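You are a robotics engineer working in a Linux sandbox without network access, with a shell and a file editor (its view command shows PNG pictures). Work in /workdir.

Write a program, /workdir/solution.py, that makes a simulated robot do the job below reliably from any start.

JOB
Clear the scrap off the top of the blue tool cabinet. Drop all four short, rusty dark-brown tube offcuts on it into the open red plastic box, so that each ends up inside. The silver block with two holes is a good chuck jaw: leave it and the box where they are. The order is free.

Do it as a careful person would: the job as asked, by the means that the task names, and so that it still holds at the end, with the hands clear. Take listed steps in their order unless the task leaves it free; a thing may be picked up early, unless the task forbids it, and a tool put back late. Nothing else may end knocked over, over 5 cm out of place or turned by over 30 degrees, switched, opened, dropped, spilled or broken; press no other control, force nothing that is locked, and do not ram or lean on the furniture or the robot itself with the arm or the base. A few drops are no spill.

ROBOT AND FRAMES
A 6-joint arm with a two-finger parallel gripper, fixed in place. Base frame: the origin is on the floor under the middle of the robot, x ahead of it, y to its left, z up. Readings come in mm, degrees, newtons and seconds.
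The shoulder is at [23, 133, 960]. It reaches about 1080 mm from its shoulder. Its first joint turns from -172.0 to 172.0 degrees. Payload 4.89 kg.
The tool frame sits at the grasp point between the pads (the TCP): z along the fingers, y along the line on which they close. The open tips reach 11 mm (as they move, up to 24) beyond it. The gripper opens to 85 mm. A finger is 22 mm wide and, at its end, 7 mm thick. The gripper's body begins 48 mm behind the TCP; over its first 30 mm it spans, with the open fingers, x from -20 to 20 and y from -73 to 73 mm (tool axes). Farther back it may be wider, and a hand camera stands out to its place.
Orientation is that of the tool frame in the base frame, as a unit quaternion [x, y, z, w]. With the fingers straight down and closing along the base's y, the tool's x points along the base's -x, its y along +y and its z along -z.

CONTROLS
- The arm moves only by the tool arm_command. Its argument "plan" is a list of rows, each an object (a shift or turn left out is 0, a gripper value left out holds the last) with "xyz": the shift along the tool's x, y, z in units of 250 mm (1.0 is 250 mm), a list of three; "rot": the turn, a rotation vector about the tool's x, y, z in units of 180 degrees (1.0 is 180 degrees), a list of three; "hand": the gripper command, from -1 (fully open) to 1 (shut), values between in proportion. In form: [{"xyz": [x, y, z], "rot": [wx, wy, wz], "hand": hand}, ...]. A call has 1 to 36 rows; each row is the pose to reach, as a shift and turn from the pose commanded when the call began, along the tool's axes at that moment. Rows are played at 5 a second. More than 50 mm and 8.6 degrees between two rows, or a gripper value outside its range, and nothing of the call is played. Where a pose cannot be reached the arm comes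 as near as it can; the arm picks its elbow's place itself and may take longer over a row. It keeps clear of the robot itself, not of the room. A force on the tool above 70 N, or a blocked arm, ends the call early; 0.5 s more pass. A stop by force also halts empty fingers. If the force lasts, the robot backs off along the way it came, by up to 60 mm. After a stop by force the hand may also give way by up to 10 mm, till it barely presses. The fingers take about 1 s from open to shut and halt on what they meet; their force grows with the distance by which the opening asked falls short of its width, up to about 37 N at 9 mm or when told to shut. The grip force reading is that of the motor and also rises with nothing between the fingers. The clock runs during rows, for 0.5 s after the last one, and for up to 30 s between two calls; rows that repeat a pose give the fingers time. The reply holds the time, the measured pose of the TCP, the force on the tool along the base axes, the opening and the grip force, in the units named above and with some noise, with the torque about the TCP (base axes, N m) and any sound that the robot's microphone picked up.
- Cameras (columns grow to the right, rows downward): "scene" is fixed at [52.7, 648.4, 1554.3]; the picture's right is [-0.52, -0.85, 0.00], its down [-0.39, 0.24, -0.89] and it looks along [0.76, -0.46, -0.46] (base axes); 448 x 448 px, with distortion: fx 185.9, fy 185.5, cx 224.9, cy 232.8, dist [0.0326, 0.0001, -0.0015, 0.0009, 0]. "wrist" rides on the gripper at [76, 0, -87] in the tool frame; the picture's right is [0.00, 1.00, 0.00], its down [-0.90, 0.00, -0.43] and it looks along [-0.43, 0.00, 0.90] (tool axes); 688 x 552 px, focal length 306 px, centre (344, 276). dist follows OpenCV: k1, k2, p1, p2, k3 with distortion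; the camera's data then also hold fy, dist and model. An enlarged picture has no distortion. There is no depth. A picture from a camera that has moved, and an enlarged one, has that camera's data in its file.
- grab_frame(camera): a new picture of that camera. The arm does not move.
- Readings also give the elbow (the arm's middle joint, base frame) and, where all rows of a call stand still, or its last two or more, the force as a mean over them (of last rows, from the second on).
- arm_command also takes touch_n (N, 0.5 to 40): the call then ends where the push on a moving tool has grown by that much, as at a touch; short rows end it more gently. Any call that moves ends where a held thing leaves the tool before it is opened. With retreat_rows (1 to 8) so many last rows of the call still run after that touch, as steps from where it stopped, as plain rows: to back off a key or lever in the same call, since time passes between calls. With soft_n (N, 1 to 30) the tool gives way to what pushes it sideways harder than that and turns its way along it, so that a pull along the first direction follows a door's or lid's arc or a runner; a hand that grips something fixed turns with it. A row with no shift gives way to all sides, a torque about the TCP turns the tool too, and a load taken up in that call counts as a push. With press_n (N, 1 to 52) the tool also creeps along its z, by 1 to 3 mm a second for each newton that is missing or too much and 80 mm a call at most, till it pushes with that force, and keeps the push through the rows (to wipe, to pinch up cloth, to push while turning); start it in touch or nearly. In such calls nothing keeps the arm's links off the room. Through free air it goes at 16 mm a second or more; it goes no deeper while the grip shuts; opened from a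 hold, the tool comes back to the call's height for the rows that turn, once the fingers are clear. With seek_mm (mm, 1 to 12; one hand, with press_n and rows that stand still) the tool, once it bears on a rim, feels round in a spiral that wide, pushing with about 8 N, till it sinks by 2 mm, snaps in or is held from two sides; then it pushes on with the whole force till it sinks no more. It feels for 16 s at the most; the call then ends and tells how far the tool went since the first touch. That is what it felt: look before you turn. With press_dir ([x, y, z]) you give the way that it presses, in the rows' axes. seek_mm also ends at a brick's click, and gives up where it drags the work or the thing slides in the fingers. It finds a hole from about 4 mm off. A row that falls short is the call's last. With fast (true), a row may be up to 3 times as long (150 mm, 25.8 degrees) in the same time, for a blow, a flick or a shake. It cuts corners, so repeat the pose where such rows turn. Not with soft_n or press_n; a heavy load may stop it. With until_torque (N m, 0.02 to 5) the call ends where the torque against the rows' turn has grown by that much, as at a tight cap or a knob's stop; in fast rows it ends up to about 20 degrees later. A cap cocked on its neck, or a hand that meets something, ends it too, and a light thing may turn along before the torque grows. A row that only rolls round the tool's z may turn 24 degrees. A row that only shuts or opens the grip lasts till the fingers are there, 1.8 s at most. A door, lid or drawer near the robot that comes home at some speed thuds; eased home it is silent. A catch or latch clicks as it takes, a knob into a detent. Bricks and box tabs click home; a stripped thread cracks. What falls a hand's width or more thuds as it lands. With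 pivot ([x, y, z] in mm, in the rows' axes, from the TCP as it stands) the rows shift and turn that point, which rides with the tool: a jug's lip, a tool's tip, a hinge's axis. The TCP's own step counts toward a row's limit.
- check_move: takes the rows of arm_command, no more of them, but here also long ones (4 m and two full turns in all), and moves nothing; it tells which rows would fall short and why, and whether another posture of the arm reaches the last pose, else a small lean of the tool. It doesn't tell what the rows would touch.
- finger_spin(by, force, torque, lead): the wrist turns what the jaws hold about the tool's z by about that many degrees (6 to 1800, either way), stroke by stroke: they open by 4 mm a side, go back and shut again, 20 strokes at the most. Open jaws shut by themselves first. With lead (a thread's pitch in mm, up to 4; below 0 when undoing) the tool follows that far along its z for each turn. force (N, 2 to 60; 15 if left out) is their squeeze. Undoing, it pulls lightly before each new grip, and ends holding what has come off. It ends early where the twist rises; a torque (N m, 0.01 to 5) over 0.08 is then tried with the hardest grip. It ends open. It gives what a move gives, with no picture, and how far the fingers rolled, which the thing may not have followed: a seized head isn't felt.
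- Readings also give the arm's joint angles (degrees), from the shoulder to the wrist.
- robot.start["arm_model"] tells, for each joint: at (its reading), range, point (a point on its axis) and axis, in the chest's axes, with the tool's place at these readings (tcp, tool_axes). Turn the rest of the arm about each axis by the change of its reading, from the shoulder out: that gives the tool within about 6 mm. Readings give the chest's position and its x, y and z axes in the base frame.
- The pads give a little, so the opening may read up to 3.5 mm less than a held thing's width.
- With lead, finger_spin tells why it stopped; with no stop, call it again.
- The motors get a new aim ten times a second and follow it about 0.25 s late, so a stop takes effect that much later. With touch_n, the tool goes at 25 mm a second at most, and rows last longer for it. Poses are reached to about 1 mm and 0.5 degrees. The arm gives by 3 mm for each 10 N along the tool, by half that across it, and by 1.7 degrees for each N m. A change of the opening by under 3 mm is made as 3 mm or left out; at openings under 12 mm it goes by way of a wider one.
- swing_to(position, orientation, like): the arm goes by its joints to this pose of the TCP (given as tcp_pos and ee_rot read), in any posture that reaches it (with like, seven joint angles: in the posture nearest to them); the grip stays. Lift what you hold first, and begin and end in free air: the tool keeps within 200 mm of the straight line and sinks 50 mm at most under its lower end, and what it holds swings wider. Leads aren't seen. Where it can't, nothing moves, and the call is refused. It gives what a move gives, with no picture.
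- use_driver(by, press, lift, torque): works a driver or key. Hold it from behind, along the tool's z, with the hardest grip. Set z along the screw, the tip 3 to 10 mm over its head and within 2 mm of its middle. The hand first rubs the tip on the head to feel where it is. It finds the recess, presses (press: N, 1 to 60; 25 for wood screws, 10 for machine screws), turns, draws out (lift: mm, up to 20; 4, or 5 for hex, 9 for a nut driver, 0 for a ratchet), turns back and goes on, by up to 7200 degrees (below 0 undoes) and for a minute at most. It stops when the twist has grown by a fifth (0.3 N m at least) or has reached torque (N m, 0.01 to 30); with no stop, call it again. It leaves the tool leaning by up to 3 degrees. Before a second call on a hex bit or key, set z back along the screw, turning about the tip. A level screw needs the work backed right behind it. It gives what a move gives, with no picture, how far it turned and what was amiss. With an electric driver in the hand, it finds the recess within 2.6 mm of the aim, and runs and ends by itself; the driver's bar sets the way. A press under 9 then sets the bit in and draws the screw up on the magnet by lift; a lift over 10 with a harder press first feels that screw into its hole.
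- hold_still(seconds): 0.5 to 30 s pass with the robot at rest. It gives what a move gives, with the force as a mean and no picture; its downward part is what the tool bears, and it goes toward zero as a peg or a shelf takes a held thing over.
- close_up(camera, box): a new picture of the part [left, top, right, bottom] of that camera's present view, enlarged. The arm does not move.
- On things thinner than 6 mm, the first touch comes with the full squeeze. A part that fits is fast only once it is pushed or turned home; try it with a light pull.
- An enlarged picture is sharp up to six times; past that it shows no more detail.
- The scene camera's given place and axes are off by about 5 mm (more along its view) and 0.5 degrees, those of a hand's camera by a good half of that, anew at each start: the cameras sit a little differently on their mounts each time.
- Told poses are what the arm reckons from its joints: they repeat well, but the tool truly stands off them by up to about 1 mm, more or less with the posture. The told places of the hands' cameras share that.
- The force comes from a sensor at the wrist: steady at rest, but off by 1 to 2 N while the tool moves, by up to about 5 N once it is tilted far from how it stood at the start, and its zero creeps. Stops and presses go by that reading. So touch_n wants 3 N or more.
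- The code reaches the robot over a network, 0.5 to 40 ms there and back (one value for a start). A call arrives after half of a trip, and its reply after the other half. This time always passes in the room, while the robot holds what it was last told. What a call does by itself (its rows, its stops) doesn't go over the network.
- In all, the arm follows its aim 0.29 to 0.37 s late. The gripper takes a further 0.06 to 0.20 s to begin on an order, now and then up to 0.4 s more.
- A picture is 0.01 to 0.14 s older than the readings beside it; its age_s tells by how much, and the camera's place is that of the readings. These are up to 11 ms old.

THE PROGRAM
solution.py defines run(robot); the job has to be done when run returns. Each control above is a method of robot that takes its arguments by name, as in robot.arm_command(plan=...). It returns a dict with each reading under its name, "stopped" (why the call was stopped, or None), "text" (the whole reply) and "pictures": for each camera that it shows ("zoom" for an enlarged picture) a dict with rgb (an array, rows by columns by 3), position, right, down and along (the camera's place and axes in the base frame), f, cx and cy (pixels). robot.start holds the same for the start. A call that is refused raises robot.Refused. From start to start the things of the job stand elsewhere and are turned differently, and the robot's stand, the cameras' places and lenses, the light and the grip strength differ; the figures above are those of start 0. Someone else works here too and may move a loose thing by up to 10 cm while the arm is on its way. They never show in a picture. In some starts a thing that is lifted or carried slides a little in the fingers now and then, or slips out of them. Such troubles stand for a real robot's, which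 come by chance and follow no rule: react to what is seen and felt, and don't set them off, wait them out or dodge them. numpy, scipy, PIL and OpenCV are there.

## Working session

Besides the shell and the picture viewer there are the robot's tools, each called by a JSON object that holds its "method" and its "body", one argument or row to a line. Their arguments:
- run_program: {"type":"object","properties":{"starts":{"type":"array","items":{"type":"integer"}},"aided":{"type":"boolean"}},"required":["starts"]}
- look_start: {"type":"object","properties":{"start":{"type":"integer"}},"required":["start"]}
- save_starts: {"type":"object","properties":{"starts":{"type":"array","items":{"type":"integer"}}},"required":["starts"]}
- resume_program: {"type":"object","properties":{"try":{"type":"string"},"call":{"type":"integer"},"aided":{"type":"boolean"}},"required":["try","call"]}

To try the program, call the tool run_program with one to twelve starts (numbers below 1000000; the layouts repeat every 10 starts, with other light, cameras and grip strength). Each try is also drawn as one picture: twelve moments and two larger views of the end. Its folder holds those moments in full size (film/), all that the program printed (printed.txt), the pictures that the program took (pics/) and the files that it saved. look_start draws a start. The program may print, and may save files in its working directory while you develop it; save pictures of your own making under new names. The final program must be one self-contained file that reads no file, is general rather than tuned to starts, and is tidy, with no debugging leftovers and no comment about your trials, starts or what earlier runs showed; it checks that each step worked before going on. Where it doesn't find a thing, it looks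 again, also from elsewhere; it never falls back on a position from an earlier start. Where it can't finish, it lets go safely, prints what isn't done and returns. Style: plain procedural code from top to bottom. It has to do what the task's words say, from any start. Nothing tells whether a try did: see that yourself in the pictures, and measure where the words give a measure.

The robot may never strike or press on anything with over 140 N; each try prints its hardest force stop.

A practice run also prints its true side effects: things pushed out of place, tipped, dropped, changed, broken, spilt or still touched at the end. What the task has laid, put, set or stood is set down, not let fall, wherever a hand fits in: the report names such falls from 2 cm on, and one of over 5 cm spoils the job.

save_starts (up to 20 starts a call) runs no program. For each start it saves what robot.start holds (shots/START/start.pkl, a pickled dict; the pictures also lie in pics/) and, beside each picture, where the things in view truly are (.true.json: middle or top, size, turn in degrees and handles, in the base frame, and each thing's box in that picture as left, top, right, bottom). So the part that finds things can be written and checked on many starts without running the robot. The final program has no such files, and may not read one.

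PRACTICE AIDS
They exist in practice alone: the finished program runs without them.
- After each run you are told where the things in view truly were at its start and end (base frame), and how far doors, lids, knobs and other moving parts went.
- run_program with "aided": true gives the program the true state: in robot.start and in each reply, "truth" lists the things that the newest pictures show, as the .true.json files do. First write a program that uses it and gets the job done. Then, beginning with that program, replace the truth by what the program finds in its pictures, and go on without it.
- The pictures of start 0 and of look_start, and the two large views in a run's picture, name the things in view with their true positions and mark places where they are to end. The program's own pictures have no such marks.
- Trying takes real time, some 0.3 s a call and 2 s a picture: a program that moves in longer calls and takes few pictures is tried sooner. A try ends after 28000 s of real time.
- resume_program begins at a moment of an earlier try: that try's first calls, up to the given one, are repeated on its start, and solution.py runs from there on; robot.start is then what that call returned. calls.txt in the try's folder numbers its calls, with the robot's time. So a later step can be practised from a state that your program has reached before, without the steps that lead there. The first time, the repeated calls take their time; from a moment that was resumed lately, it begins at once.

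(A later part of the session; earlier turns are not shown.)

```bash
cd /workdir/dev; cat c_plan.py
```

```text
# ---------------------------------------------------------------- keeping clear

def wall_distance(cabinet, points):
    """Distance from the wall, which rises just behind the cabinet's far edge."""
    sides = turn("z", cabinet["yaw"])[:2, :2]
    k = np.abs(sides[0]).argmax()
    return cabinet["half"][k] + WALL_BEHIND_MAT - (points[:, :2] - cabinet["centre"]) @ (sides[:, k] * np.sign(sides[0, k]))


def room_distance(job, points, tubes):
    """Distance of each point from the wall, the walls of the box, the jaw and the given offcuts."""
    box, jaw = job["box"], job["jaw"]
    distances = [wall_distance(job["cabinet"], points),
                 combine(np.abs(footprint_distance(box, points) + 3) - 3, points[:, 2] - box["top"] - 3)]
    if jaw is not None:
        distances.append(combine(footprint_distance(jaw, points), points[:, 2] - jaw["top"]))
    return np.min(distances + [tube_distance(tube, points) for tube in tubes], 0)


def clearance(job, poses, shape, tubes, enough=LEAST_GAP):
    """The least gap that the arm and the shape (points in the tool frame) keep in these poses."""
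    gap = min(room_distance(job, position + shape[::23] @ axes.T, tubes).min() for position, axes in poses[::3])
    if gap < enough:
        return gap
    stances = [posture(job["arm"], pose) for pose in poses]
    margin = min(reach_margin(stance) for stance in stances)
    if margin < 0:
        return min(gap, margin)
    for (position, axes), stance in zip(poses, stances):
        gap = min(gap, room_distance(job, position + shape @ axes.T, tubes).min(),
                  (room_distance(job, stance["balls"], tubes) - stance["radii"]).min() - 5)
        if gap < enough:
            break
    return gap


def poses_along(job, waypoints, step_mm=20.0):
    poses = [waypoints[0]]
    for waypoint in waypoints[1:]:
        poses += poses_between(job["arm"], poses[-1], waypoint, step_mm, 10.0)
    return poses


def all_tubes(job):
    return job["on_top"] + job["in_box"]


def other_tubes(job, tube):
    return [other for other in all_tubes(job) if other is not tube]


def route(job, start, goal, shape):
    """Waypoints through free air: straight if that is clear, else turning nearer to the robot."""
    options = [[goal]]
    for back in (60, 130, 220):
        middle = (start[0] + goal[0]) / 2
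        middle[:2] -= back * unit(middle[:2] - job["arm"]["base"][:2])
        middle[2] = max(start[0][2], goal[0][2], job["box"]["top"] + 110)
        halfway = poses_along(job, [start, goal])
        options += [[(middle, halfway[len(halfway) // 2][1]), goal], [(middle, start[1]), (middle, goal[1]), goal]]
    best, best_gap = None, 0.0
    for waypoints in options:
        gap = clearance(job, poses_along(job, [start] + waypoints, 30.0)[1:], shape, all_tubes(job), best_gap)
        if gap > best_gap:
            best, best_gap = waypoints, gap
        if gap > GOOD_GAP:
            break
    return best


def travel(job, goal, shape, opening=None):
    waypoints = route(job, present_pose(job), goal, shape)
    return waypoints is not None and move(job, waypoints, opening)


# ---------------------------------------------------------------- surveying

def camera_pose(job, eye, yaw, pitch):
    axes = turn("y", -pitch) @ turn("z", yaw) @ FINGERS_DOWN
    return eye - axes @ job["camera"]["offset"], axes


def mat_spots(job):
    spots = block_grid(job["cabinet"], job["cabinet"]["top"] + 25, 25, 15)
    return spots[footprint_distance(job["box"], spots) > 14]


def survey_spots(job):
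    """Places where an offcut could be, and how much each matters."""
    level = job["cabinet"]["top"] + 25
    mat, floor, around = mat_spots(job), block_grid(job["box"], level, 40, 20), block_grid(job["box"], level, 40, -45)
    around = around[footprint_distance(job["cabinet"], around) > 15]
    doubts = np.reshape([tube["centre"] for tube in job["on_top"] if tube.get("doubtful")], (-1, 3))
    places = mat, floor, around, doubts
    return np.vstack(places), np.repeat([1.0, float(job["lifted"] > 0), 0.3, 80.0], [len(spots) for spots in places])


def well_seen(job, view, spots):
    """How well a view shows each spot, from 0 to 1: steeply from above is best."""
    sight = view["position"] - spots
    steep = sight[:, 2] / np.linalg.norm(sight, axis=1)
    return in_sight(job, view, spots) * in_sight(job, view, spots + 50 * UP) * np.clip((steep - 0.65) / 0.25, 0, 1)


def next_view(job, views, yaws):
    """Go to the viewpoint that shows most of what the views so far show least, and look."""
    camera, top = job["camera"], job["cabinet"]["top"]
    spots, worth = survey_spots(job)
    for view in views:
        worth = worth * (1 - 0.8 * well_seen(job, view, spots))
    options = []
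    for eye, yaw, pitch in itertools.product(block_grid(job["cabinet"], top + 430, 70, 10), yaws, (0, 12, 24, 36)):
        pose = camera_pose(job, eye, yaw, pitch)
        if reach_margin(posture(job["arm"], pose)) > 0 and all(np.linalg.norm(eye - view["position"]) > 80 for view in views):
            view = dict(camera, position=eye, axes=pose[1] @ camera["axes"])
            effort = np.linalg.norm(pose[0] - present_pose(job)[0]) / 3000 + pitch / 300
            options.append((worth @ well_seen(job, view, spots) * (1 - effort), pose))
    poses = [pose for _, pose in sorted(options, key=lambda option: -option[0])[:40]]
    for opening, pose in itertools.product((FULL_OPENING, round(job["reading"]["grip_width"])), poses):
        if clearance(job, [pose], hand_points(opening), [], 40) >= 40 and travel(job, pose, hand_points(opening), opening):
            return [look(job)]
    return []


def first_survey(job):
    """Find the cabinet and the box, and calibrate the hand camera. Returns the views, or None."""
    position, axes = present_pose(job)
    picture = job["reading"]["pictures"]["wrist"]
    job["camera"] = {"offset": axes.T @ (picture["position"] - position)}
    for y, pitch in ((-130, 9), (100, 9), (-300, 9), (-130, 22), (-130, 0)):
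        move(job, [camera_pose(job, np.array([460.0, y, NOMINAL_TOP + 520]), 0, pitch)], FULL_OPENING)
        views = [look(job)]
        job["box"] = guess_box(views[0])
        job["cabinet"] = job["box"] and fit_cabinet(job["box"], views, NOMINAL_TOP)
        if job["cabinet"]:
            break
    else:
        return None
    job["camera"].update(axes=present_pose(job)[1].T @ views[0]["axes"], f=views[0]["f"], centre=views[0]["centre"],
                         free=~grow(~views[0]["free"], 12))
    pads = sight_pads(job, views[0])
    for yaw in (80, -80):
        views += next_view(job, views, [yaw])
    job["mount"] = calibrate(pads, [ring for view in views for ring in find_rings(job, view)])
    views = [remount(view, job["mount"]) for view in views]
    top = mat_height(job["cabinet"], views)
    job["cabinet"] = fit_cabinet(job["box"], views, top)
    job["box"] = fit_box(job, dict(job["box"], top=top + NOMINAL_BOX_HEIGHT), views, True)
    return views


def take_stock(job, views):
    """Update the box, the jaw and the offcuts from the views of one survey."""
    if not all(box_agrees(job, view) for view in views):
        job["box"] = fit_box(job, job["box"], views[-2:], False)
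    for view in views:
        if "rings" not in view:
            job["cabinet"] = widen_cabinet(job["cabinet"], view)
            job["jaw"] = find_jaw(job, view) or job["jaw"]
            view["rings"] = find_rings(job, view)
    groups = group_rings([ring for view in views for ring in view["rings"]])
    tubes = [standing_tube(job, group) for group in groups if sum(ring["trust"] for ring in group) > SURE_RING]
    tubes += find_lying(job, views, tubes)
    job["on_top"] = [tube for tube in tubes if footprint_distance(job["box"], tube["centre"]) > 0]
    job["in_box"] = [tube for tube in tubes if footprint_distance(job["box"], tube["centre"]) <= 0]


def survey(job, views):
    """Look from more and more places until all offcuts and the jaw are accounted for."""
    for _ in range(7):
        if len(views) >= 2:
            take_stock(job, views)
            mat_seen = np.any([in_sight(job, view, mat_spots(job)) for view in views], 0).mean() > 0.97
            sure = not any(tube.get("doubtful") for tube in job["on_top"]) if job["on_top"] else mat_seen
            if len(all_tubes(job)) >= OFFCUTS and job["jaw"] and (sure or len(views) >= 4):
                return
        views = views + next_view(job, views, (0, 45, -45, 90, -90))
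    take_stock(job, views)


# ---------------------------------------------------------------- picking up

def tool_axes(yaw, tilt, roll=0.0):
    """Fingers down, then tilted about the line on which they close, rolled about the other level line, and yawed."""
    return turn("z", yaw) @ turn("x", roll) @ turn("y", -tilt) @ FINGERS_DOWN


def standing_grips(job, tube):
    ahead = heading(tube["centre"] - job["arm"]["base"])
    for yaw, tilt, roll in itertools.product(range(-150, 151, 10), range(-48, 49, 8), (0, -6, 6, -12, 12)):
        axes = tool_axes(ahead + yaw, tilt, roll)
        for depth, shallow in ((30, 0), (19, 1.5), (8, 4)):
            position = tube_top(tube) - UP * min(depth, tube["length"] - 31)
            for opening, narrow in ((58, 0), (46, 1)):
                yield abs(tilt) / 10 + abs(yaw) / 90 + abs(roll) / 3 + shallow + narrow, (position, axes), opening


def tip_depth(job, middle, axes, openings):
    """How far past the middle of a lying offcut the shut fingertips can go and still clear what is below."""
    corners = np.array([(x, side * (opening / 2 + y), fingertip(opening) - fingertip(min(openings)))
                        for opening in openings for x in (-11, 11) for y in (0, 7) for side in (1, -1)])
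    points = middle + corners @ axes.T
    lip = footprint_distance(job["cabinet"], points + 5 * axes[:, 2]) > -3
    below = np.maximum(middle[2] - TUBE_RADIUS + 3, lip * (job["cabinet"]["top"] + LIP_HEIGHT + 1.5))
    return (points[:, 2] - below).min() / -axes[2, 2]


def lying_grips(job, tube):
    """Across the offcut anywhere along it, or from end to end if it is short enough."""
    ahead, length = heading(tube["centre"] - job["arm"]["base"]), tube["length"]
    along, across = (length / 2 - 7) * tube["axis"], np.cross(UP, tube["axis"])
    kinds = [(yaw, roll, share * along, 2 * TUBE_RADIUS, opening, abs(roll) / 8 + 2 * abs(share) + narrow)
             for yaw in (0, 180) for roll in (0, -8, 8, -16, 16, -24, 24) for share in (0, -0.5, 0.5, -1, 1)
             for opening, narrow in ((54, 0), (43, 1))]
    if length < FULL_OPENING - 7 and abs(tube["axis"][2]) < 0.15:
        kinds += [(yaw, 0, aside * across, length, min(round(length) + 22, FULL_OPENING), 2.5 + abs(aside) / 4)
                  for yaw in (90, -90) for aside in (0, -6, 6)]
    for (yaw, roll, offset, width, opening, cost), tilt in itertools.product(kinds, range(-48, 49, 8)):
        yaw += heading(tube["axis"])
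        axes, middle = tool_axes(yaw, tilt, roll), tube["centre"] + offset
        depth = tip_depth(job, middle, axes, (width, opening))
        if depth > 1.5:
            cost += abs(tilt) / 10 + abs((yaw - ahead + 180) % 360 - 180) / 90 + max(0, 7 - depth) ** 2 / 8
            yield cost, (middle + (depth - fingertip(width)) * axes[:, 2], axes), opening


def grip_options(job, tube):
    """Ways to grip an offcut as (cost, pose, opening), cheapest first; those like a failed one cost more."""
    failed = [axes for centre, axes in job["failed"] if np.linalg.norm(centre - tube["centre"]) < 12]
    grips = standing_grips(job, tube) if stands(tube) else lying_grips(job, tube)
    return sorted([(cost + sum(2 + 4 * (np.sum(axes * pose[1]) > 2.9) for axes in failed), pose, opening)
                   for cost, pose, opening in grips], key=lambda option: option[0])


def way_out(job, tube, grip, first, second, lean):
    """From the grip to just above the offcut, then leaning over on to where it hangs higher than the box."""
    position, axes = grip
    heights = tube_points(tube)[:, 2]
    rise = heights.max() + 34 - position[2]
    climb = job["box"]["top"] + SLIDE_ROOM - heights.min() - rise
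    above = position + rise * first
    return [grip, (above, axes), (above + climb * second, Rotation.from_rotvec(lean, degrees=True).as_matrix() @ axes)]


def usual_ways(job, tube, grip):
    """Ways out: away from a close neighbour, away from the cabinet's edges, straight up, or back to the robot."""
    position, axes = grip
    points, others, cabinet = tube_points(tube), other_tubes(job, tube), job["cabinet"]
    inner = cabinet["half"] - np.where(cabinet["half"] > cabinet["half"].min(), END_MARGIN, SIDE_MARGIN)
    inward = from_block_frame(cabinet, in_block_frame(cabinet, position).clip(-inner, inner), position[2]) - position
    homeward = np.append(unit(job["arm"]["base"][:2] - position[:2]), 0)
    backward = axes[:, 2] / axes[2, 2]
    options = [(UP, UP + share * inward / 180, 0) for share in (1, 0.6, 0.25, 0)]
    options += [(UP, backward, 0), (UP, UP + 0.6 * homeward, 0), (backward, backward, 0),
                (UP, UP, 12), (UP, UP + 0.15 * homeward, 22)]
    if room_distance(job, points, others).min() < GOOD_GAP:
        away = max(circle(UP, 16), key=lambda side: room_distance(job, points + 6 * side + 10 * UP, others).min())
        options.insert(0, (UP + 0.12 * away, UP + 0.15 * away, 0))
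    return [way_out(job, tube, grip, first, second, lean * np.cross(UP, homeward)) for first, second, lean in options]


def way_gap(job, tube, way, opening, needed):
    """The least gap on the way in with open fingers and on the way out with the offcut."""
    others, poses = other_tubes(job, tube), poses_along(job, way, 15)
    gap = clearance(job, poses, hand_points(opening), others + [tube], needed)
    if gap > needed:
        gap = min(gap, clearance(job, poses, hand_points(2 * TUBE_RADIUS), others, needed))
    if gap > needed:
        load = (tube_points(tube) - way[0][0]) @ way[0][1]
        passing = [room_distance(job, position + load @ axes.T, others).min() for position, axes in poses]
        gap = gap if min(passing) > passing[0] - 0.5 else min(gap, *passing)
    return gap


def plan_pick(job, tube, to_beat):
    """The grip and way out with the widest gap for their cost, if that beats the given score."""
    best = None
    for cost, grip, opening in grip_options(job, tube):
        discount = np.exp(-cost / GOOD_GAP)
        needed = max(LEAST_GAP, 1.03 * to_beat / discount)
        if needed >= GOOD_GAP:
            break
        widest = min(GOOD_GAP, clearance(job, [grip], hand_points(opening), other_tubes(job, tube), needed))
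        if widest <= needed:
            continue
        for way in usual_ways(job, tube, grip):
            gap = min(widest, way_gap(job, tube, way, opening, needed))
            if gap > needed:
                needed, to_beat = gap + 0.3, gap * discount
                best = {"score": to_beat, "tube": tube, "opening": opening, "way": way}
            if needed >= widest:
                break
    return best


def any_grip(job, tube, yaw, tilt, roll, place):
    """The grip with these angles, at a place from -1 to 1 along the offcut; None if the tips stay too high."""
    if stands(tube):
        return tube_top(tube) - UP * min(19 + 11 * place, tube["length"] - 31), tool_axes(yaw, tilt, 0.6 * roll)
    square = 180 * round(yaw / 180)
    axes = tool_axes(heading(tube["axis"]) + square + (yaw - square) / 9, tilt, roll)
    middle = tube["centre"] + place * (tube["length"] / 2 - 7) * tube["axis"]
    depth = tip_depth(job, middle, axes, (2 * TUBE_RADIUS, NARROW_OPENING))
    return (middle + (depth - fingertip(2 * TUBE_RADIUS)) * axes[:, 2], axes) if depth > 1.5 else None


def maximise(job, gap, bounds):
    """The widest gap within the bounds and the values that give it; after a failed attempt it searches anew."""
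    found = differential_evolution(lambda values: -gap(values), bounds, popsize=5, maxiter=26, tol=0.02,
                                   seed=len(job["failed"]), polish=False)
    return -found.fun, found.x.tolist()


def search_pick(job, tube, to_beat):
    """For a spot too tight for the usual grips: search freely for a grip that fits, then for its way out."""
    def way(low, high):
        grip = any_grip(job, tube, *low[:4])
        first = grip and UP + low[4] * (grip[1][:, 2] / grip[1][2, 2] - UP)
        return grip and way_out(job, tube, grip, first, UP + [*high[:2], 0], high[2:])

    def low_gap(values):
        poses = way(values, np.zeros(5))
        if poses is None:
            return -1000.0
        return clearance(job, poses_along(job, poses[:2], 30), hand_points(NARROW_OPENING), all_tubes(job), -10)

    needed = max(LEAST_GAP, 2 * to_beat)
    sectors = [[(yaw, yaw + 45), (-60, 60), (-26, 26), (-1, 1), (0, 1)] for yaw in range(-180, 180, 45)]
    for gap, low in sorted([maximise(job, low_gap, bounds) for bounds in sectors], reverse=True)[:3]:
        if gap > needed:
            gap, high = maximise(job, lambda values: way_gap(job, tube, way(low, values), NARROW_OPENING, 0),
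                                 [(-1.5, 1.5)] * 2 + [(-30, 30)] * 3)
            if gap > needed:
                return {"score": gap / 2, "tube": tube, "opening": NARROW_OPENING, "way": way(low, high)}
    return None


def choose_pick(job):
    """The plan for the offcut that is easiest to get at."""
    best, score = None, 0.0
    for planner, tube in itertools.product((plan_pick, search_pick), job["on_top"]):
        if planner is plan_pick or score < POOR_SCORE:
            best = planner(job, tube, score) or best
            score = best["score"] if best else 0.0
    return best


def find_again(job, view, tube, close):
    """The offcut as this view shows it; None if it is not at its place, itself if that is hidden."""
    if stands(tube):
        for ring in view["rings"]:
            if np.linalg.norm((tube_top(tube) - ring["point"]) * [1, 1, 0.6]) < 12:
                return standing_tube(job, [ring] if close else tube["rings"] + [ring])
        return None if close or in_sight(job, view, tube_top(tube) + 20 * circle(UP, 8)).all() else tube
    sightings = [rust_patch(job, view, other_tubes(job, tube))]
    if not len(shares_of(tube, sightings, "rust")):
        return tube
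    seen = fit_lying(tube, sightings)
    near = np.linalg.norm(seen["centre"] - tube["centre"]) < 12 and abs(seen["axis"] @ tube["axis"]) > 0.96
    return seen if near and shares_of(seen, sightings, "rust").sum() > 0.7 else None


def recheck(job, plan, close):
    """Look again on the way in and correct the aim. False if things are no longer as planned."""
    view, tube = look(job), plan["tube"]
    view["rings"], jaw = find_rings(job, view), find_jaw(job, view)
    if not box_agrees(job, view) or jaw and job["jaw"] and np.linalg.norm(jaw["centre"] - job["jaw"]["centre"]) > 10:
        return False
    for ring in view["rings"]:
        known = min(np.linalg.norm((tube_top(other) - ring["point"]) * [1, 1, 0.6]) for other in all_tubes(job)) < 12
        if not known and ring["trust"] > SURE_RING and footprint_distance(job["box"], ring["point"]) > 0:
            return False
    seen = find_again(job, view, tube, close)
    if seen is None:
        return False
    centre = np.append(seen["centre"][:2], tube["centre"][2])
    spin = turn("z", 0 if stands(tube) else heading(seen["axis"]) - heading(tube["axis"]))
    plan["way"] = [(centre + spin @ (position - tube["centre"]), spin @ axes) for position, axes in plan["way"]]
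    tube.update(centre=centre, axis=spin @ tube["axis"], rings=seen.get("rings"))
    return True


def descend(job, plan):
    """Go down into the grip. Beside a lying offcut the fingertips feel for the mat, then ease off it."""
    (position, axes), tube = plan["way"][0], plan["tube"]
    if stands(tube):
        return move(job, plan["way"][1::-1], touch=True)
    move(job, plan["way"][1::-1] + [(position - 10 * UP, axes)], touch=True)
    reached = present_pose(job)[0]
    width = min(round(np.ptp(tube_points(tube) @ axes[:, 1])), FULL_OPENING)
    growth = hang(hand_points(width), axes) - hang(hand_points(plan["opening"]), axes)
    return reached[2] < position[2] + 3 and move(job, [(reached + (max(growth, 0) + 1) * UP, axes)])


def withdraw(job, way):
    """Rise along what is left of the way out."""
    height = present_pose(job)[0][2]
    return move(job, [pose for pose in way[1:] if pose[0][2] > height] or way[2:], step_mm=25)


def put_back(job, plan):
    """Set a held offcut down where it was taken from, and withdraw."""
    height = present_pose(job)[0][2]
    move(job, [pose for pose in plan["way"][::-1] if pose[0][2] < height + 3] or plan["way"][:1], touch=True)
    set_grip(job, plan["opening"])
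    withdraw(job, plan["way"])


def pick(job, plan):
    """Grip the offcut and lift it to carrying height. Returns it in the tool frame, or None."""
    tube = plan["tube"]
    if not travel(job, plan["way"][2], hand_points(plan["opening"]), plan["opening"]) or not recheck(job, plan, False):
        return None
    if move(job, plan["way"][1:2], touch=True) and recheck(job, plan, True) and descend(job, plan):
        set_grip(job, 0)
        if holds_something(job):
            position, axes = present_pose(job)
            job["on_top"] = [other for other in job["on_top"] if other is not tube]
            job["lifted"] += 1
            if withdraw(job, plan["way"]) and holds_something(job):
                held = make_tube(axes.T @ (tube["centre"] - position), axes.T @ tube["axis"], tube["length"])
                return dict(held, tilt=heading([-axes[2, 2], -axes[2, 0]]))
            if holds_something(job):
                put_back(job, plan)
        set_grip(job, plan["opening"])
    withdraw(job, plan["way"])
    return None


# ---------------------------------------------------------------- freeing an offcut that cannot be gripped

def pushed(tube, facing, direction, stroke):
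    """The offcut after a shove. The rear end of a lying one follows the fingers; its front stays in line."""
    shift = stroke * direction
    if stands(tube):
        return dict(tube, centre=tube["centre"] + shift)
    aside = shift - (shift @ facing) * facing
    span = np.sqrt(max(tube["length"] ** 2 - aside @ aside, 0)) * facing - aside
    return make_tube(tube["centre"] - facing * tube["length"] / 2 + shift + span / 2, span, tube["length"])


def push_path(job, tube, facing, shift, others):
    """Poses in which the shut fingers come down behind an offcut, shove it along and rise again; or None."""
    hand, height = hand_points(0), job["box"]["top"] + 60 - job["cabinet"]["top"]
    behind = tube["centre"] + facing * (((tube_points(tube) - tube["centre"]) @ facing).min() - 22)
    near_lip = footprint_distance(job["cabinet"], np.array([behind, behind + shift])).max() > -15
    best, best_gap = None, LEAST_GAP
    for yaw, tilt, aside in itertools.product((90, -90), range(-40, 41, 8), (0, -5, 5)):
        axes = tool_axes(heading(facing) + yaw, tilt)
        start = behind + aside * np.cross(UP, facing) - (fingertip(0) - 6) * axes[:, 2]
        start[2] = job["cabinet"]["top"] + 3 + near_lip * LIP_HEIGHT + hang(hand, axes)
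        end = start + 10 * facing + shift
        path = [(position, axes) for position in (start + height * UP, start, end - shift, end, end - 8 * facing + height * UP)]
        gap = clearance(job, poses_along(job, path, 30), hand, others, best_gap) - abs(aside) / 5
        if gap > best_gap:
            best, best_gap = path, gap
    return best


def plan_push(job, score):
    """The shove that brings an offcut to where it has the best grip, if that is well above this score."""
    best, score = None, 2 * score
    for stroke, tube in itertools.product((40, 80, 120, 180, 250), job["on_top"]):
        others = other_tubes(job, tube)
        allowed = min(room_distance(job, tube_points(tube), others).min() - 3, GOOD_GAP)
        sides, slants = (range(0, 360, 30), [0]) if stands(tube) else ((0, 180), (22, -22, 11, -11, 0))
        for side, slant in itertools.product(sides, slants):
            facing, direction = [turn("z", heading(tube["axis"]) + side + angle)[:, 0] for angle in (0, slant)]
            stages = [pushed(tube, facing, direction, step) for step in range(10, stroke + 1, 10)]
            swept = np.vstack([tube_points(stage) for stage in stages])
            if (abs(stages[-1]["axis"] @ tube["axis"]) < 0.8 or room_distance(job, swept, others).min() < allowed
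                    or footprint_distance(job["cabinet"], swept).max() > 2):
                continue
            grip = plan_pick(dict(job, on_top=others), stages[-1], score)
            path = grip and push_path(job, tube, facing, stroke * direction, others)
            if path:
                best, score = path, 1.2 * grip["score"]
        if score > 2 * POOR_SCORE:
            break
    return best


def push(job, path):
    if travel(job, path[0], hand_points(FULL_OPENING), 0):
        move(job, path[1:-1], touch=True)
        position, axes = present_pose(job)
        move(job, [(position + path[-1][0] - path[-2][0], axes)], step_mm=25)


# ---------------------------------------------------------------- putting into the box

def plan_drop(job, held, opening):
    """Where to let go: waypoints to above a free spot of the box, and the pose on its floor."""
    start = present_pose(job)
    floor, rim = job["cabinet"]["top"] + BOX_FLOOR, job["box"]["top"]
    shape = np.vstack([hand_points(opening), tube_points(held)])
    options = []
    for spin, lean in itertools.product(range(-180, 180, 30), (0, -15, 15, -30, 30)):
        axes = tool_axes(heading(start[1][:, 1]) - 90 + spin, held["tilt"] + lean)
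        for spot in block_grid(job["box"], floor + hang(shape, axes), 25, 55):
            cost = abs(spin) / 30 + abs(lean) / 2 + np.linalg.norm((spot - start[0])[:2]) / 60
            options.append((cost, spot, axes))
    best, score = None, -np.inf
    for cost, spot, axes in sorted(options, key=lambda option: option[0]):
        needed = max(LEAST_GAP, score + cost + 0.5)
        if needed >= 24:
            break
        low, high = (spot, axes), (spot + UP * (rim + SLIDE_ROOM - floor), axes)
        if reach_margin(posture(job["arm"], high)) < 0:
            continue
        gap = min(24, clearance(job, poses_along(job, [low, high], 35), shape, job["in_box"], needed))
        waypoints = gap > needed and route(job, start, high, shape)
        if waypoints:
            best, score = (waypoints, low), gap - cost
    return best


def deliver(job, held):
    """Carry the offcut over the box, lower it till it touches the floor, let go and withdraw."""
    opening = min(round(job["reading"]["grip_width"]) + 19, FULL_OPENING)
    for _ in range(4):
        drop = holds_something(job) and plan_drop(job, held, opening)
        if not drop:
            return
        waypoints, (spot, axes) = drop
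        if not move(job, waypoints, step_mm=35) or not holds_something(job):
            continue
        view = look(job, held)
        if not box_agrees(job, view):
            job["box"] = fit_box(job, job["box"], [view], False)
            continue
        move(job, [(spot - 10 * UP, axes)], touch=True)
        if holds_something(job) and present_pose(job)[0][2] > spot[2] + SLIDE_ROOM:
            job["in_box"].append(make_tube(spot, UP, TUBE_LENGTHS[1]))
        else:
            set_grip(job, opening)
        move(job, waypoints[-1:], step_mm=30)


# ---------------------------------------------------------------- the job

def move_one(job):
    """Make one attempt to get an offcut into the box, or at least to free one. False if there is no way."""
    plan = choose_pick(job)
    score = plan["score"] if plan else 0.0
    path = score < POOR_SCORE and job["pushes"] < MOST_PUSHES and plan_push(job, score)
    if path:
        job["pushes"] += 1
        push(job, path)
        return True
    if plan is None:
        return False
    held = pick(job, plan)
    if held is None:
        job["failed"].append((plan["tube"]["centre"], plan["way"][0][1]))
        return True
    deliver(job, held)
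    if holds_something(job):
        travel(job, plan["way"][2], np.vstack([hand_points(2 * TUBE_RADIUS), tube_points(held)]))
        put_back(job, plan)
    return True


def clear_cabinet(job):
    views, idle = first_survey(job), 0
    if views is None:
        return
    survey(job, views)
    for _ in range(MOST_ATTEMPTS):
        if idle == 3 or not job["on_top"] and len(job["in_box"]) >= OFFCUTS:
            return
        idle = 0 if move_one(job) else idle + 1
        survey(job, [])


def let_go(job):
    """After a refused call: set down whatever is in the hand and rise clear of the cabinet."""
    position, axes = present_pose(job)
    if holds_something(job):
        move(job, [(position + (job["cabinet"]["top"] - position[2]) * UP, axes)], touch=True)
        set_grip(job, min(job["reading"]["grip_width"] + 19, FULL_OPENING))
    move(job, [(position + max(0, NOMINAL_TOP + 300 - position[2]) * UP, axes)], touch=True)


def run(robot):
    job = {"robot": robot, "reading": robot.start, "arm": arm_geometry(robot.start), "mount": np.zeros(6),
           "cabinet": None, "box": None, "jaw": None, "on_top": [], "in_box": [],
           "lifted": 0, "pushes": 0, "failed": []}
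    try:
        clear_cabinet(job)
    except robot.Refused as refusal:
        print(f"The robot refused a call: {refusal}")
        with contextlib.suppress(robot.Refused):
            let_go(job)
    if not job["cabinet"]:
        print("Not done: the cabinet with the red box was not found; no offcut was moved.")
    elif job["on_top"] or len(job["in_box"]) < OFFCUTS:
        print(f"Not done: {len(job['in_box'])} of {OFFCUTS} offcuts seen in the box, {len(job['on_top'])} on the cabinet.")
    else:
        print(f"Done: all {OFFCUTS} offcuts are in the box.")
```

```bash
cd /workdir/dev; cp final_v022.py /workdir/solution.py; cat a_base.py; diff final_v022.py final.py; cat x_drop.py; cat t28.py; cat t11.py
```

```text
"""Clear four rusty tube offcuts off a tool cabinet into the red box that stands on it.

The hand camera surveys the cabinet top. Each offcut is then gripped in a pose that keeps the
hand and arm clear of everything else, lowered into the box and let go on its floor.
Lengths are in mm and angles in degrees, in the base frame. A pose is (position, axes).
"""
import contextlib
import functools
import itertools

import cv2
import numpy as np
from scipy.ndimage import map_coordinates
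from scipy.optimize import differential_evolution, least_squares
from scipy.spatial.transform import Rotation

OFFCUTS = 4
TUBE_RADIUS = 15.0
RING_RADIUS = 13.75           # middle of the bright sawn face
LIT_RADIUS = 13.5             # how far from its axis a lying offcut looks bright
TUBE_LENGTHS = (35.0, 110.0)  # shortest and longest thing that is taken for an offcut
NOMINAL_TOP = 960.0           # the nominal heights only seed the fits
NOMINAL_BOX_HEIGHT = 170.0
NOMINAL_JAW_HEIGHT = 40.0
BOX_FLOOR = 4.0
LIP_HEIGHT = 12.0
WALL_BEHIND_MAT = 20.0

UP = np.array([0.0, 0.0, 1.0])
FINGERS_DOWN = np.diag([-1.0, 1.0, -1.0])
FULL_OPENING, NARROW_OPENING = 85.0, 44.0
TOUCH_N = 6.0
SLIDE_ROOM = 62.0             # an offcut may slide down in the fingers by almost this much and still be held
SIDE_MARGIN, END_MARGIN = 195.0, 130.0  # a raised offcut is kept this far from the cabinet's edges
GOOD_GAP, LEAST_GAP = 13.0, 2.0
SURE_RING = 0.45
POOR_SCORE = 2.0
MOST_ATTEMPTS, MOST_PUSHES = 24, 5


# ---------------------------------------------------------------- geometry

def unit(vector):
    return np.asarray(vector, float) / np.linalg.norm(vector)


def turn(axis, degrees):
    return cv2.Rodrigues(np.radians(degrees) * np.eye(3)["xyz".index(axis)])[0]


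def heading(vector):
    return np.degrees(np.arctan2(vector[1], vector[0]))


def make_block(x, y, yaw, half_x, half_y, top):
    """An upright cuboid: the cabinet, the box or the jaw."""
    return {"centre": np.array([x, y]), "yaw": yaw, "half": np.array([half_x, half_y]), "top": top}


def block_values(block):
    return np.array([*block["centre"], block["yaw"], *block["half"], block["top"]])


def block_around(points, top):
    (x, y), (size_x, size_y), yaw = cv2.minAreaRect(np.float32(points[:, :2]))
    return make_block(x, y, yaw, size_x / 2, size_y / 2, top)


def in_block_frame(block, points):
    return (np.asarray(points)[..., :2] - block["centre"]) @ turn("z", block["yaw"])[:2, :2]


def from_block_frame(block, local, z):
    flat = block["centre"] + np.asarray(local) @ turn("z", block["yaw"])[:2, :2].T
    return np.concatenate([flat, np.full(flat.shape[:-1] + (1,), z)], -1)


def block_corners(block, bottom):
    local = block["half"] * [[1, 1], [-1, 1], [-1, -1], [1, -1]]
    return np.vstack([from_block_frame(block, local, z) for z in (block["top"], bottom)])


def block_grid(block, z, step, inset):
    ranges = [np.linspace(inset - h, h - inset, max(2, int(2 * (h - inset) / step) + 1)) for h in block["half"]]
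    return from_block_frame(block, list(itertools.product(*ranges)), z)


def combine(a, b):
    """Signed distance to the intersection of two shapes whose distances are at right angles."""
    return np.hypot(np.maximum(a, 0), np.maximum(b, 0)) + np.minimum(np.maximum(a, b), 0)


def footprint_distance(block, points):
    beyond = np.abs(in_block_frame(block, points)) - block["half"]
    return combine(beyond[..., 0], beyond[..., 1])


def make_tube(centre, axis, length):
    return {"centre": np.asarray(centre, float), "axis": unit(axis), "length": float(length)}


def stands(tube):
    return abs(tube["axis"][2]) > 0.9


def tube_top(tube):
    return tube["centre"] + tube["axis"] * tube["length"] / 2


def tube_distance(tube, points):
    offset = points - tube["centre"]
    along = offset @ tube["axis"]
    across = np.linalg.norm(offset - along[..., None] * tube["axis"], axis=-1)
    return combine(across - TUBE_RADIUS, np.abs(along) - tube["length"] / 2)


def circle(normal, count):
    first = unit(np.cross(normal, [1.0, 0.0, 0.0] if abs(normal[2]) > 0.7 else UP))
    angles = np.linspace(0, 2 * np.pi, count, endpoint=False)[:, None]
    return np.cos(angles) * first + np.sin(angles) * np.cross(normal, first)


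def tube_points(tube, slices=7):
    middles = tube["centre"] + np.outer(np.linspace(-0.5, 0.5, slices) * tube["length"], tube["axis"])
    return (middles[:, None] + TUBE_RADIUS * circle(tube["axis"], 16)).reshape(-1, 3)


# ---------------------------------------------------------------- the hand and the arm

def fingertip(opening):
    """How far the tips reach beyond the TCP; they swing on 57 mm links."""
    return np.sqrt(57.0 ** 2 - (opening / 2 - 6) ** 2) - 33.0


def finger_cuboids(opening):
    """Fingers, their linkage and the palm as (x0, x1, y0, y1, z0, z1) in the tool frame."""
    y, tip = opening / 2, fingertip(opening)
    finger = [(-11, 11, y, y + 7, tip - 38, tip),
              (-8, 8, y + 7, y + 14, tip - 38, tip - 6),
              (-14, 14, y, y + 20, tip - 46, tip - 38),
              (-14, 14, y, y + 33, tip - 62, tip - 45),
              (-20, 20, y, y + 16, tip - 62, tip - 45),
              (-20, 20, 6, max(y + 16, 40), -95, min(tip - 62, -44)),
              (-14, 14, 6, max(y + 33, 60), -64, min(tip - 62, -44)),
              (-14, 14, 6, 61.5 + 0.14 * opening, -95, -64)]
    mirrored = [(x0, x1, -y1, -y0, z0, z1) for x0, x1, y0, y1, z0, z1 in finger]
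    return finger + mirrored + [(-20, 20, -42, 42, -103, -48)]


@functools.lru_cache(maxsize=None)
def hand_points(opening):
    """Points on the surface of the whole hand, camera included, in the tool frame."""
    housing, bracket, camera = (-55, -36, -18, 18, -122, -84), (36, 70, -6, 6, -128, -103), (62, 98, -14, 14, -117, -83)
    parts = []
    for cuboid in finger_cuboids(opening) + [housing, bracket, camera]:
        low, high = np.array(cuboid[0::2], float), np.array(cuboid[1::2], float)
        grid = np.array(list(itertools.product(*[np.linspace(a, b, int((b - a) / 9) + 2) for a, b in zip(low, high)])))
        parts.append(grid[(np.isclose(grid, low) | np.isclose(grid, high)).any(1)])
    parts += [38.5 * circle(UP, 24) + [0, 0, z] for z in range(-102, -200, -8)]
    return np.vstack(parts)


def hang(shape, axes):
    """How far a shape in the tool frame reaches below the TCP."""
    return -(shape @ axes[2]).min()


def arm_geometry(start):
    model = start["arm_model"]
    point, axis = np.array(model["point"]), np.array(model["axis"])
    elbow = point[3] - point[1]
    tool_z = np.array(model["tool_axes"])[:, 2]
    to_tcp = np.array(model["tcp"]) - point[5]
    return {"base": np.array(start["chest position"]) + point[0],
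            "upper": np.linalg.norm(np.cross(elbow, axis[1])),
            "fore": np.linalg.norm(np.cross(point[4] - point[3], axis[1])),
            "side": (point[5] - point[0]) @ axis[1],
            "wrist": np.linalg.norm(np.cross(to_tcp, tool_z)),
            "hand": to_tcp @ tool_z}


def posture(arm, pose):
    """The elbow-up posture for a pose: spare reach, first and last joint, and balls that cover the links."""
    position, axes = pose
    wrist = position - arm["hand"] * axes[:, 2]
    offset = wrist - arm["base"]
    pan = heading(offset) - np.degrees(np.arcsin(min(1.0, arm["side"] / np.hypot(*offset[:2]))))
    outward, sideways = turn("z", pan)[:, 0], turn("z", pan)[:, 1]
    link = unit(np.cross(axes[:, 2], sideways))
    knee = wrist - arm["wrist"] * link
    forearm_end = knee - arm["side"] * sideways
    span = np.linalg.norm(forearm_end - arm["base"])
    chord = (forearm_end - arm["base"]) / span
    foot = min(arm["upper"], (arm["upper"] ** 2 - arm["fore"] ** 2 + span ** 2) / (2 * span))
    elbow = arm["base"] + foot * chord + np.sqrt(arm["upper"] ** 2 - foot ** 2) * np.cross(chord, sideways)
    roll = np.degrees(np.arctan2(np.cross(axes[:, 0], link) @ axes[:, 2], -link @ axes[:, 0]))
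    links = [(wrist + 60 * axes[:, 2], wrist - 30 * axes[:, 2], 46, 4), (wrist, knee - 25 * link, 46, 5),
             (knee, forearm_end - 25 * sideways, 48, 6), (forearm_end, elbow, 50, 12),
             (elbow + arm["side"] * sideways, arm["base"] + arm["side"] * sideways, 65, 10)]
    return {"spare": arm["upper"] + arm["fore"] - span, "pan": pan, "roll": roll,
            "balls": np.vstack([np.linspace(a, b, count) for a, b, _, count in links]),
            "radii": np.concatenate([np.full(count, radius) for _, _, radius, count in links])}


def reach_margin(stance):
    """Positive for a posture that stays clear of the stretched elbow and of the last joint's stops."""
    return min(stance["spare"] - 7, 165 - abs(stance["roll"]))


def lean_and_yaw(arm, pose):
    """An orientation as a lean from the vertical and a yaw that is unwound like the last joint."""
    normal = np.cross(-UP, pose[1][:, 2])
    lean = normal / max(np.linalg.norm(normal), 1e-9) * np.arccos(np.clip(-pose[1][2, 2], -1, 1))
    yaw = heading(Rotation.from_rotvec(-lean).apply(pose[1][:, 1])) - 90
    stance = posture(arm, pose)
    return np.array([*lean, yaw + 360 * np.round((stance["pan"] - stance["roll"] - yaw) / 360)])


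def poses_between(arm, start, goal, step_mm, step_degrees):
    first, last = lean_and_yaw(arm, start), lean_and_yaw(arm, goal)
    degrees = np.hypot(np.degrees(np.linalg.norm(last[:3] - first[:3])), last[3] - first[3])
    count = int(max(1, np.ceil(np.linalg.norm(goal[0] - start[0]) / step_mm), np.ceil(degrees / step_degrees)))
    poses = []
    for share in np.arange(1, count + 1) / count:
        angles = first + share * (last - first)
        axes = Rotation.from_rotvec(angles[:3]).as_matrix() @ turn("z", angles[3]) @ FINGERS_DOWN
        poses.append((start[0] + share * (goal[0] - start[0]), axes))
    return poses


def present_pose(job):
    reading = job["reading"]
    return np.array(reading["tcp_pos"], float), Rotation.from_quat(reading["ee_rot"]).as_matrix()


def grip_command(opening):
    return float(np.clip(1 - 2 * opening / FULL_OPENING, -1, 1))


def move(job, waypoints, opening=None, touch=False, step_mm=40.0):
    """Go through the waypoints; with touch, slowly and ending at any contact. True if it arrived."""
    poses = [present_pose(job)]
    for waypoint in waypoints:
        poses += poses_between(job["arm"], poses[-1], waypoint, step_mm, 7.5)
    poses = poses[1:] + poses[-1:]
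    for first in range(0, len(poses), 36):
        position, axes = present_pose(job)
        rows = [{"xyz": (axes.T @ (p - position) / 250).tolist(),
                 "rot": (Rotation.from_matrix(axes.T @ a).as_rotvec() / np.pi).tolist()}
                for p, a in poses[first:first + 36]]
        if opening is not None:
            rows[0]["hand"] = grip_command(opening)
        options = {"touch_n": TOUCH_N} if touch else {}
        job["reading"] = job["robot"].arm_command(plan=rows, **options)
        if job["reading"]["stopped"] or np.linalg.norm(present_pose(job)[0] - poses[first:first + 36][-1][0]) > 8:
            return False
    return True


def set_grip(job, opening):
    job["reading"] = job["robot"].arm_command(plan=[{"hand": grip_command(opening)}] * 3)


def holds_something(job):
    return job["reading"]["grip_width"] > 15 and job["reading"]["grasp_force"] > 8


33a34
> SIDE_MARGIN, END_MARGIN = 195.0, 130.0  # a raised offcut is kept this far from the cabinet's edges
1023c1024
<     """Ways out: away from a close neighbour, towards the cabinet's middle, straight up, or back to the robot."""
---
>     """Ways out: away from a close neighbour, away from the cabinet's edges, straight up, or back to the robot."""
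1026,1027c1027,1028
<     inner = in_block_frame(cabinet, position).clip(110 - cabinet["half"], cabinet["half"] - 110)
<     inward = from_block_frame(cabinet, inner, position[2]) - position
---
>     inner = cabinet["half"] - np.where(cabinet["half"] > cabinet["half"].min(), END_MARGIN, SIDE_MARGIN)
>     inward = from_block_frame(cabinet, in_block_frame(cabinet, position).clip(-inner, inner), position[2]) - position
1030,1031c1031,1033
<     options = [(UP, UP + inward / 180, 0), (UP, UP + inward / 450, 0), (UP, UP, 0), (UP, backward, 0),
<                (UP, UP + 0.6 * homeward, 0), (backward, backward, 0), (UP, UP, 12), (UP, UP + 0.15 * homeward, 22)]
---
>     options = [(UP, UP + share * inward / 180, 0) for share in (1, 0.6, 0.25, 0)]
>     options += [(UP, backward, 0), (UP, UP + 0.6 * homeward, 0), (backward, backward, 0),
>                 (UP, UP, 12), (UP, UP + 0.15 * homeward, 22)]


# practice only: let go at random points of the way out
_withdraw = withdraw
_drops = []
def withdraw(job, way):
    rng = np.random.default_rng(int(abs(job["mount"][0]) * 1e6) % 100000 + job["lifted"])
    if holds_something(job) and len(_drops) < 7 and rng.random() < 0.75:
        poses = poses_between(job["arm"], way[1], way[2], 10, 7)
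        p, a = poses[int(rng.uniform(0.35, 1.0) * len(poses))]
        a = a @ Rotation.from_rotvec(rng.normal(size=3) * 3, degrees=True).as_matrix()
        move(job, [way[1], (p, a)], step_mm=25)
        _drops.append(p)
        _p("DROP", len(_log), p.round().tolist())
        move(job, [way[2]], 44, step_mm=8)
        return False
    return _withdraw(job, way)
__name__='x'
exec(open('replay.py').read())
import os,re,sys
for d in sorted(glob.glob(f'/workdir/runs/{sys.argv[1]}*')):
    n=os.path.basename(d); start,log,snaps=load(n); print(n)
    for m in re.finditer(r'DROP (\d+) (\[.*\])',open(d+'/log.txt').read()):
        k=int(m[1]); p=np.array(eval(m[2]))
        before=[s for c,s in snaps if c<k][-1]; after=[(c,s) for c,s in snaps if c>k]
        nxt=next((j for j in range(k,len(log)) if log[j][0]=='arm_command' and 'touch_n' in log[j][1]),len(log))
        a=[s for c,s in after if c<=nxt][-1] if any(c<=nxt for c,s in after) else after[0][1]
        old=before['on_top']+before['in_box']; now=a['on_top']+a['in_box']
        new=[t for t in now if min(np.linalg.norm(t['centre']-u['centre']) for u in old)>12]
        gone=[t for t in old if min(np.linalg.norm(t['centre']-u['centre']) for u in now)>12]
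        print(' ',k,''.join(('S' if stands(t) else 'L')+f"{t['length']:.0f}" for t in gone),f"h{p[2]-960:.0f} edge {-footprint_distance(a['cabinet'],p):.0f} box {footprint_distance(a['box'],p):.0f} jaw {footprint_distance(a['jaw'],p):.0f} ->",'LOST' if len(now)<len(old) else '',*[('S' if stands(t) else 'L')+f" d{np.linalg.norm((t['centre']-p)[:2]):.0f} edge {-footprint_distance(a['cabinet'],t['centre']):.0f} box {footprint_distance(a['box'],t['centre']):.0f};" for t in new])
__name__='x'
exec(open('t10.py').read())
print(len(hand_points(46)))
for s in range(10):
    job=truejob(s); job['failed']=[]; print(s)
    while job['on_top']:
        t=time.time(); p=choose_pick(job)
        if not p: print('   NO PLAN',[t['centre'] for t in job['on_top']],time.time()-t); break
        T=tube_top(p['tube']); A=p['way'][0][1]
        if p['score']<9.5: print(f"    {time.time()-t:.1f}s",T,f"score {p['score']:.1f} open {p['opening']}",A[:,2].round(2).tolist(),'yaw',round(heading(A[:,1])-90),'roll',round(np.degrees(np.arcsin(A[2,1]))),'depth',round(T[2]-p['way'][0][0][2]),p['way'][2][0],p['way'][2][1][:,2].round(2).tolist())
        job['on_top']=[t for t in job['on_top'] if t is not p['tube']]
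```

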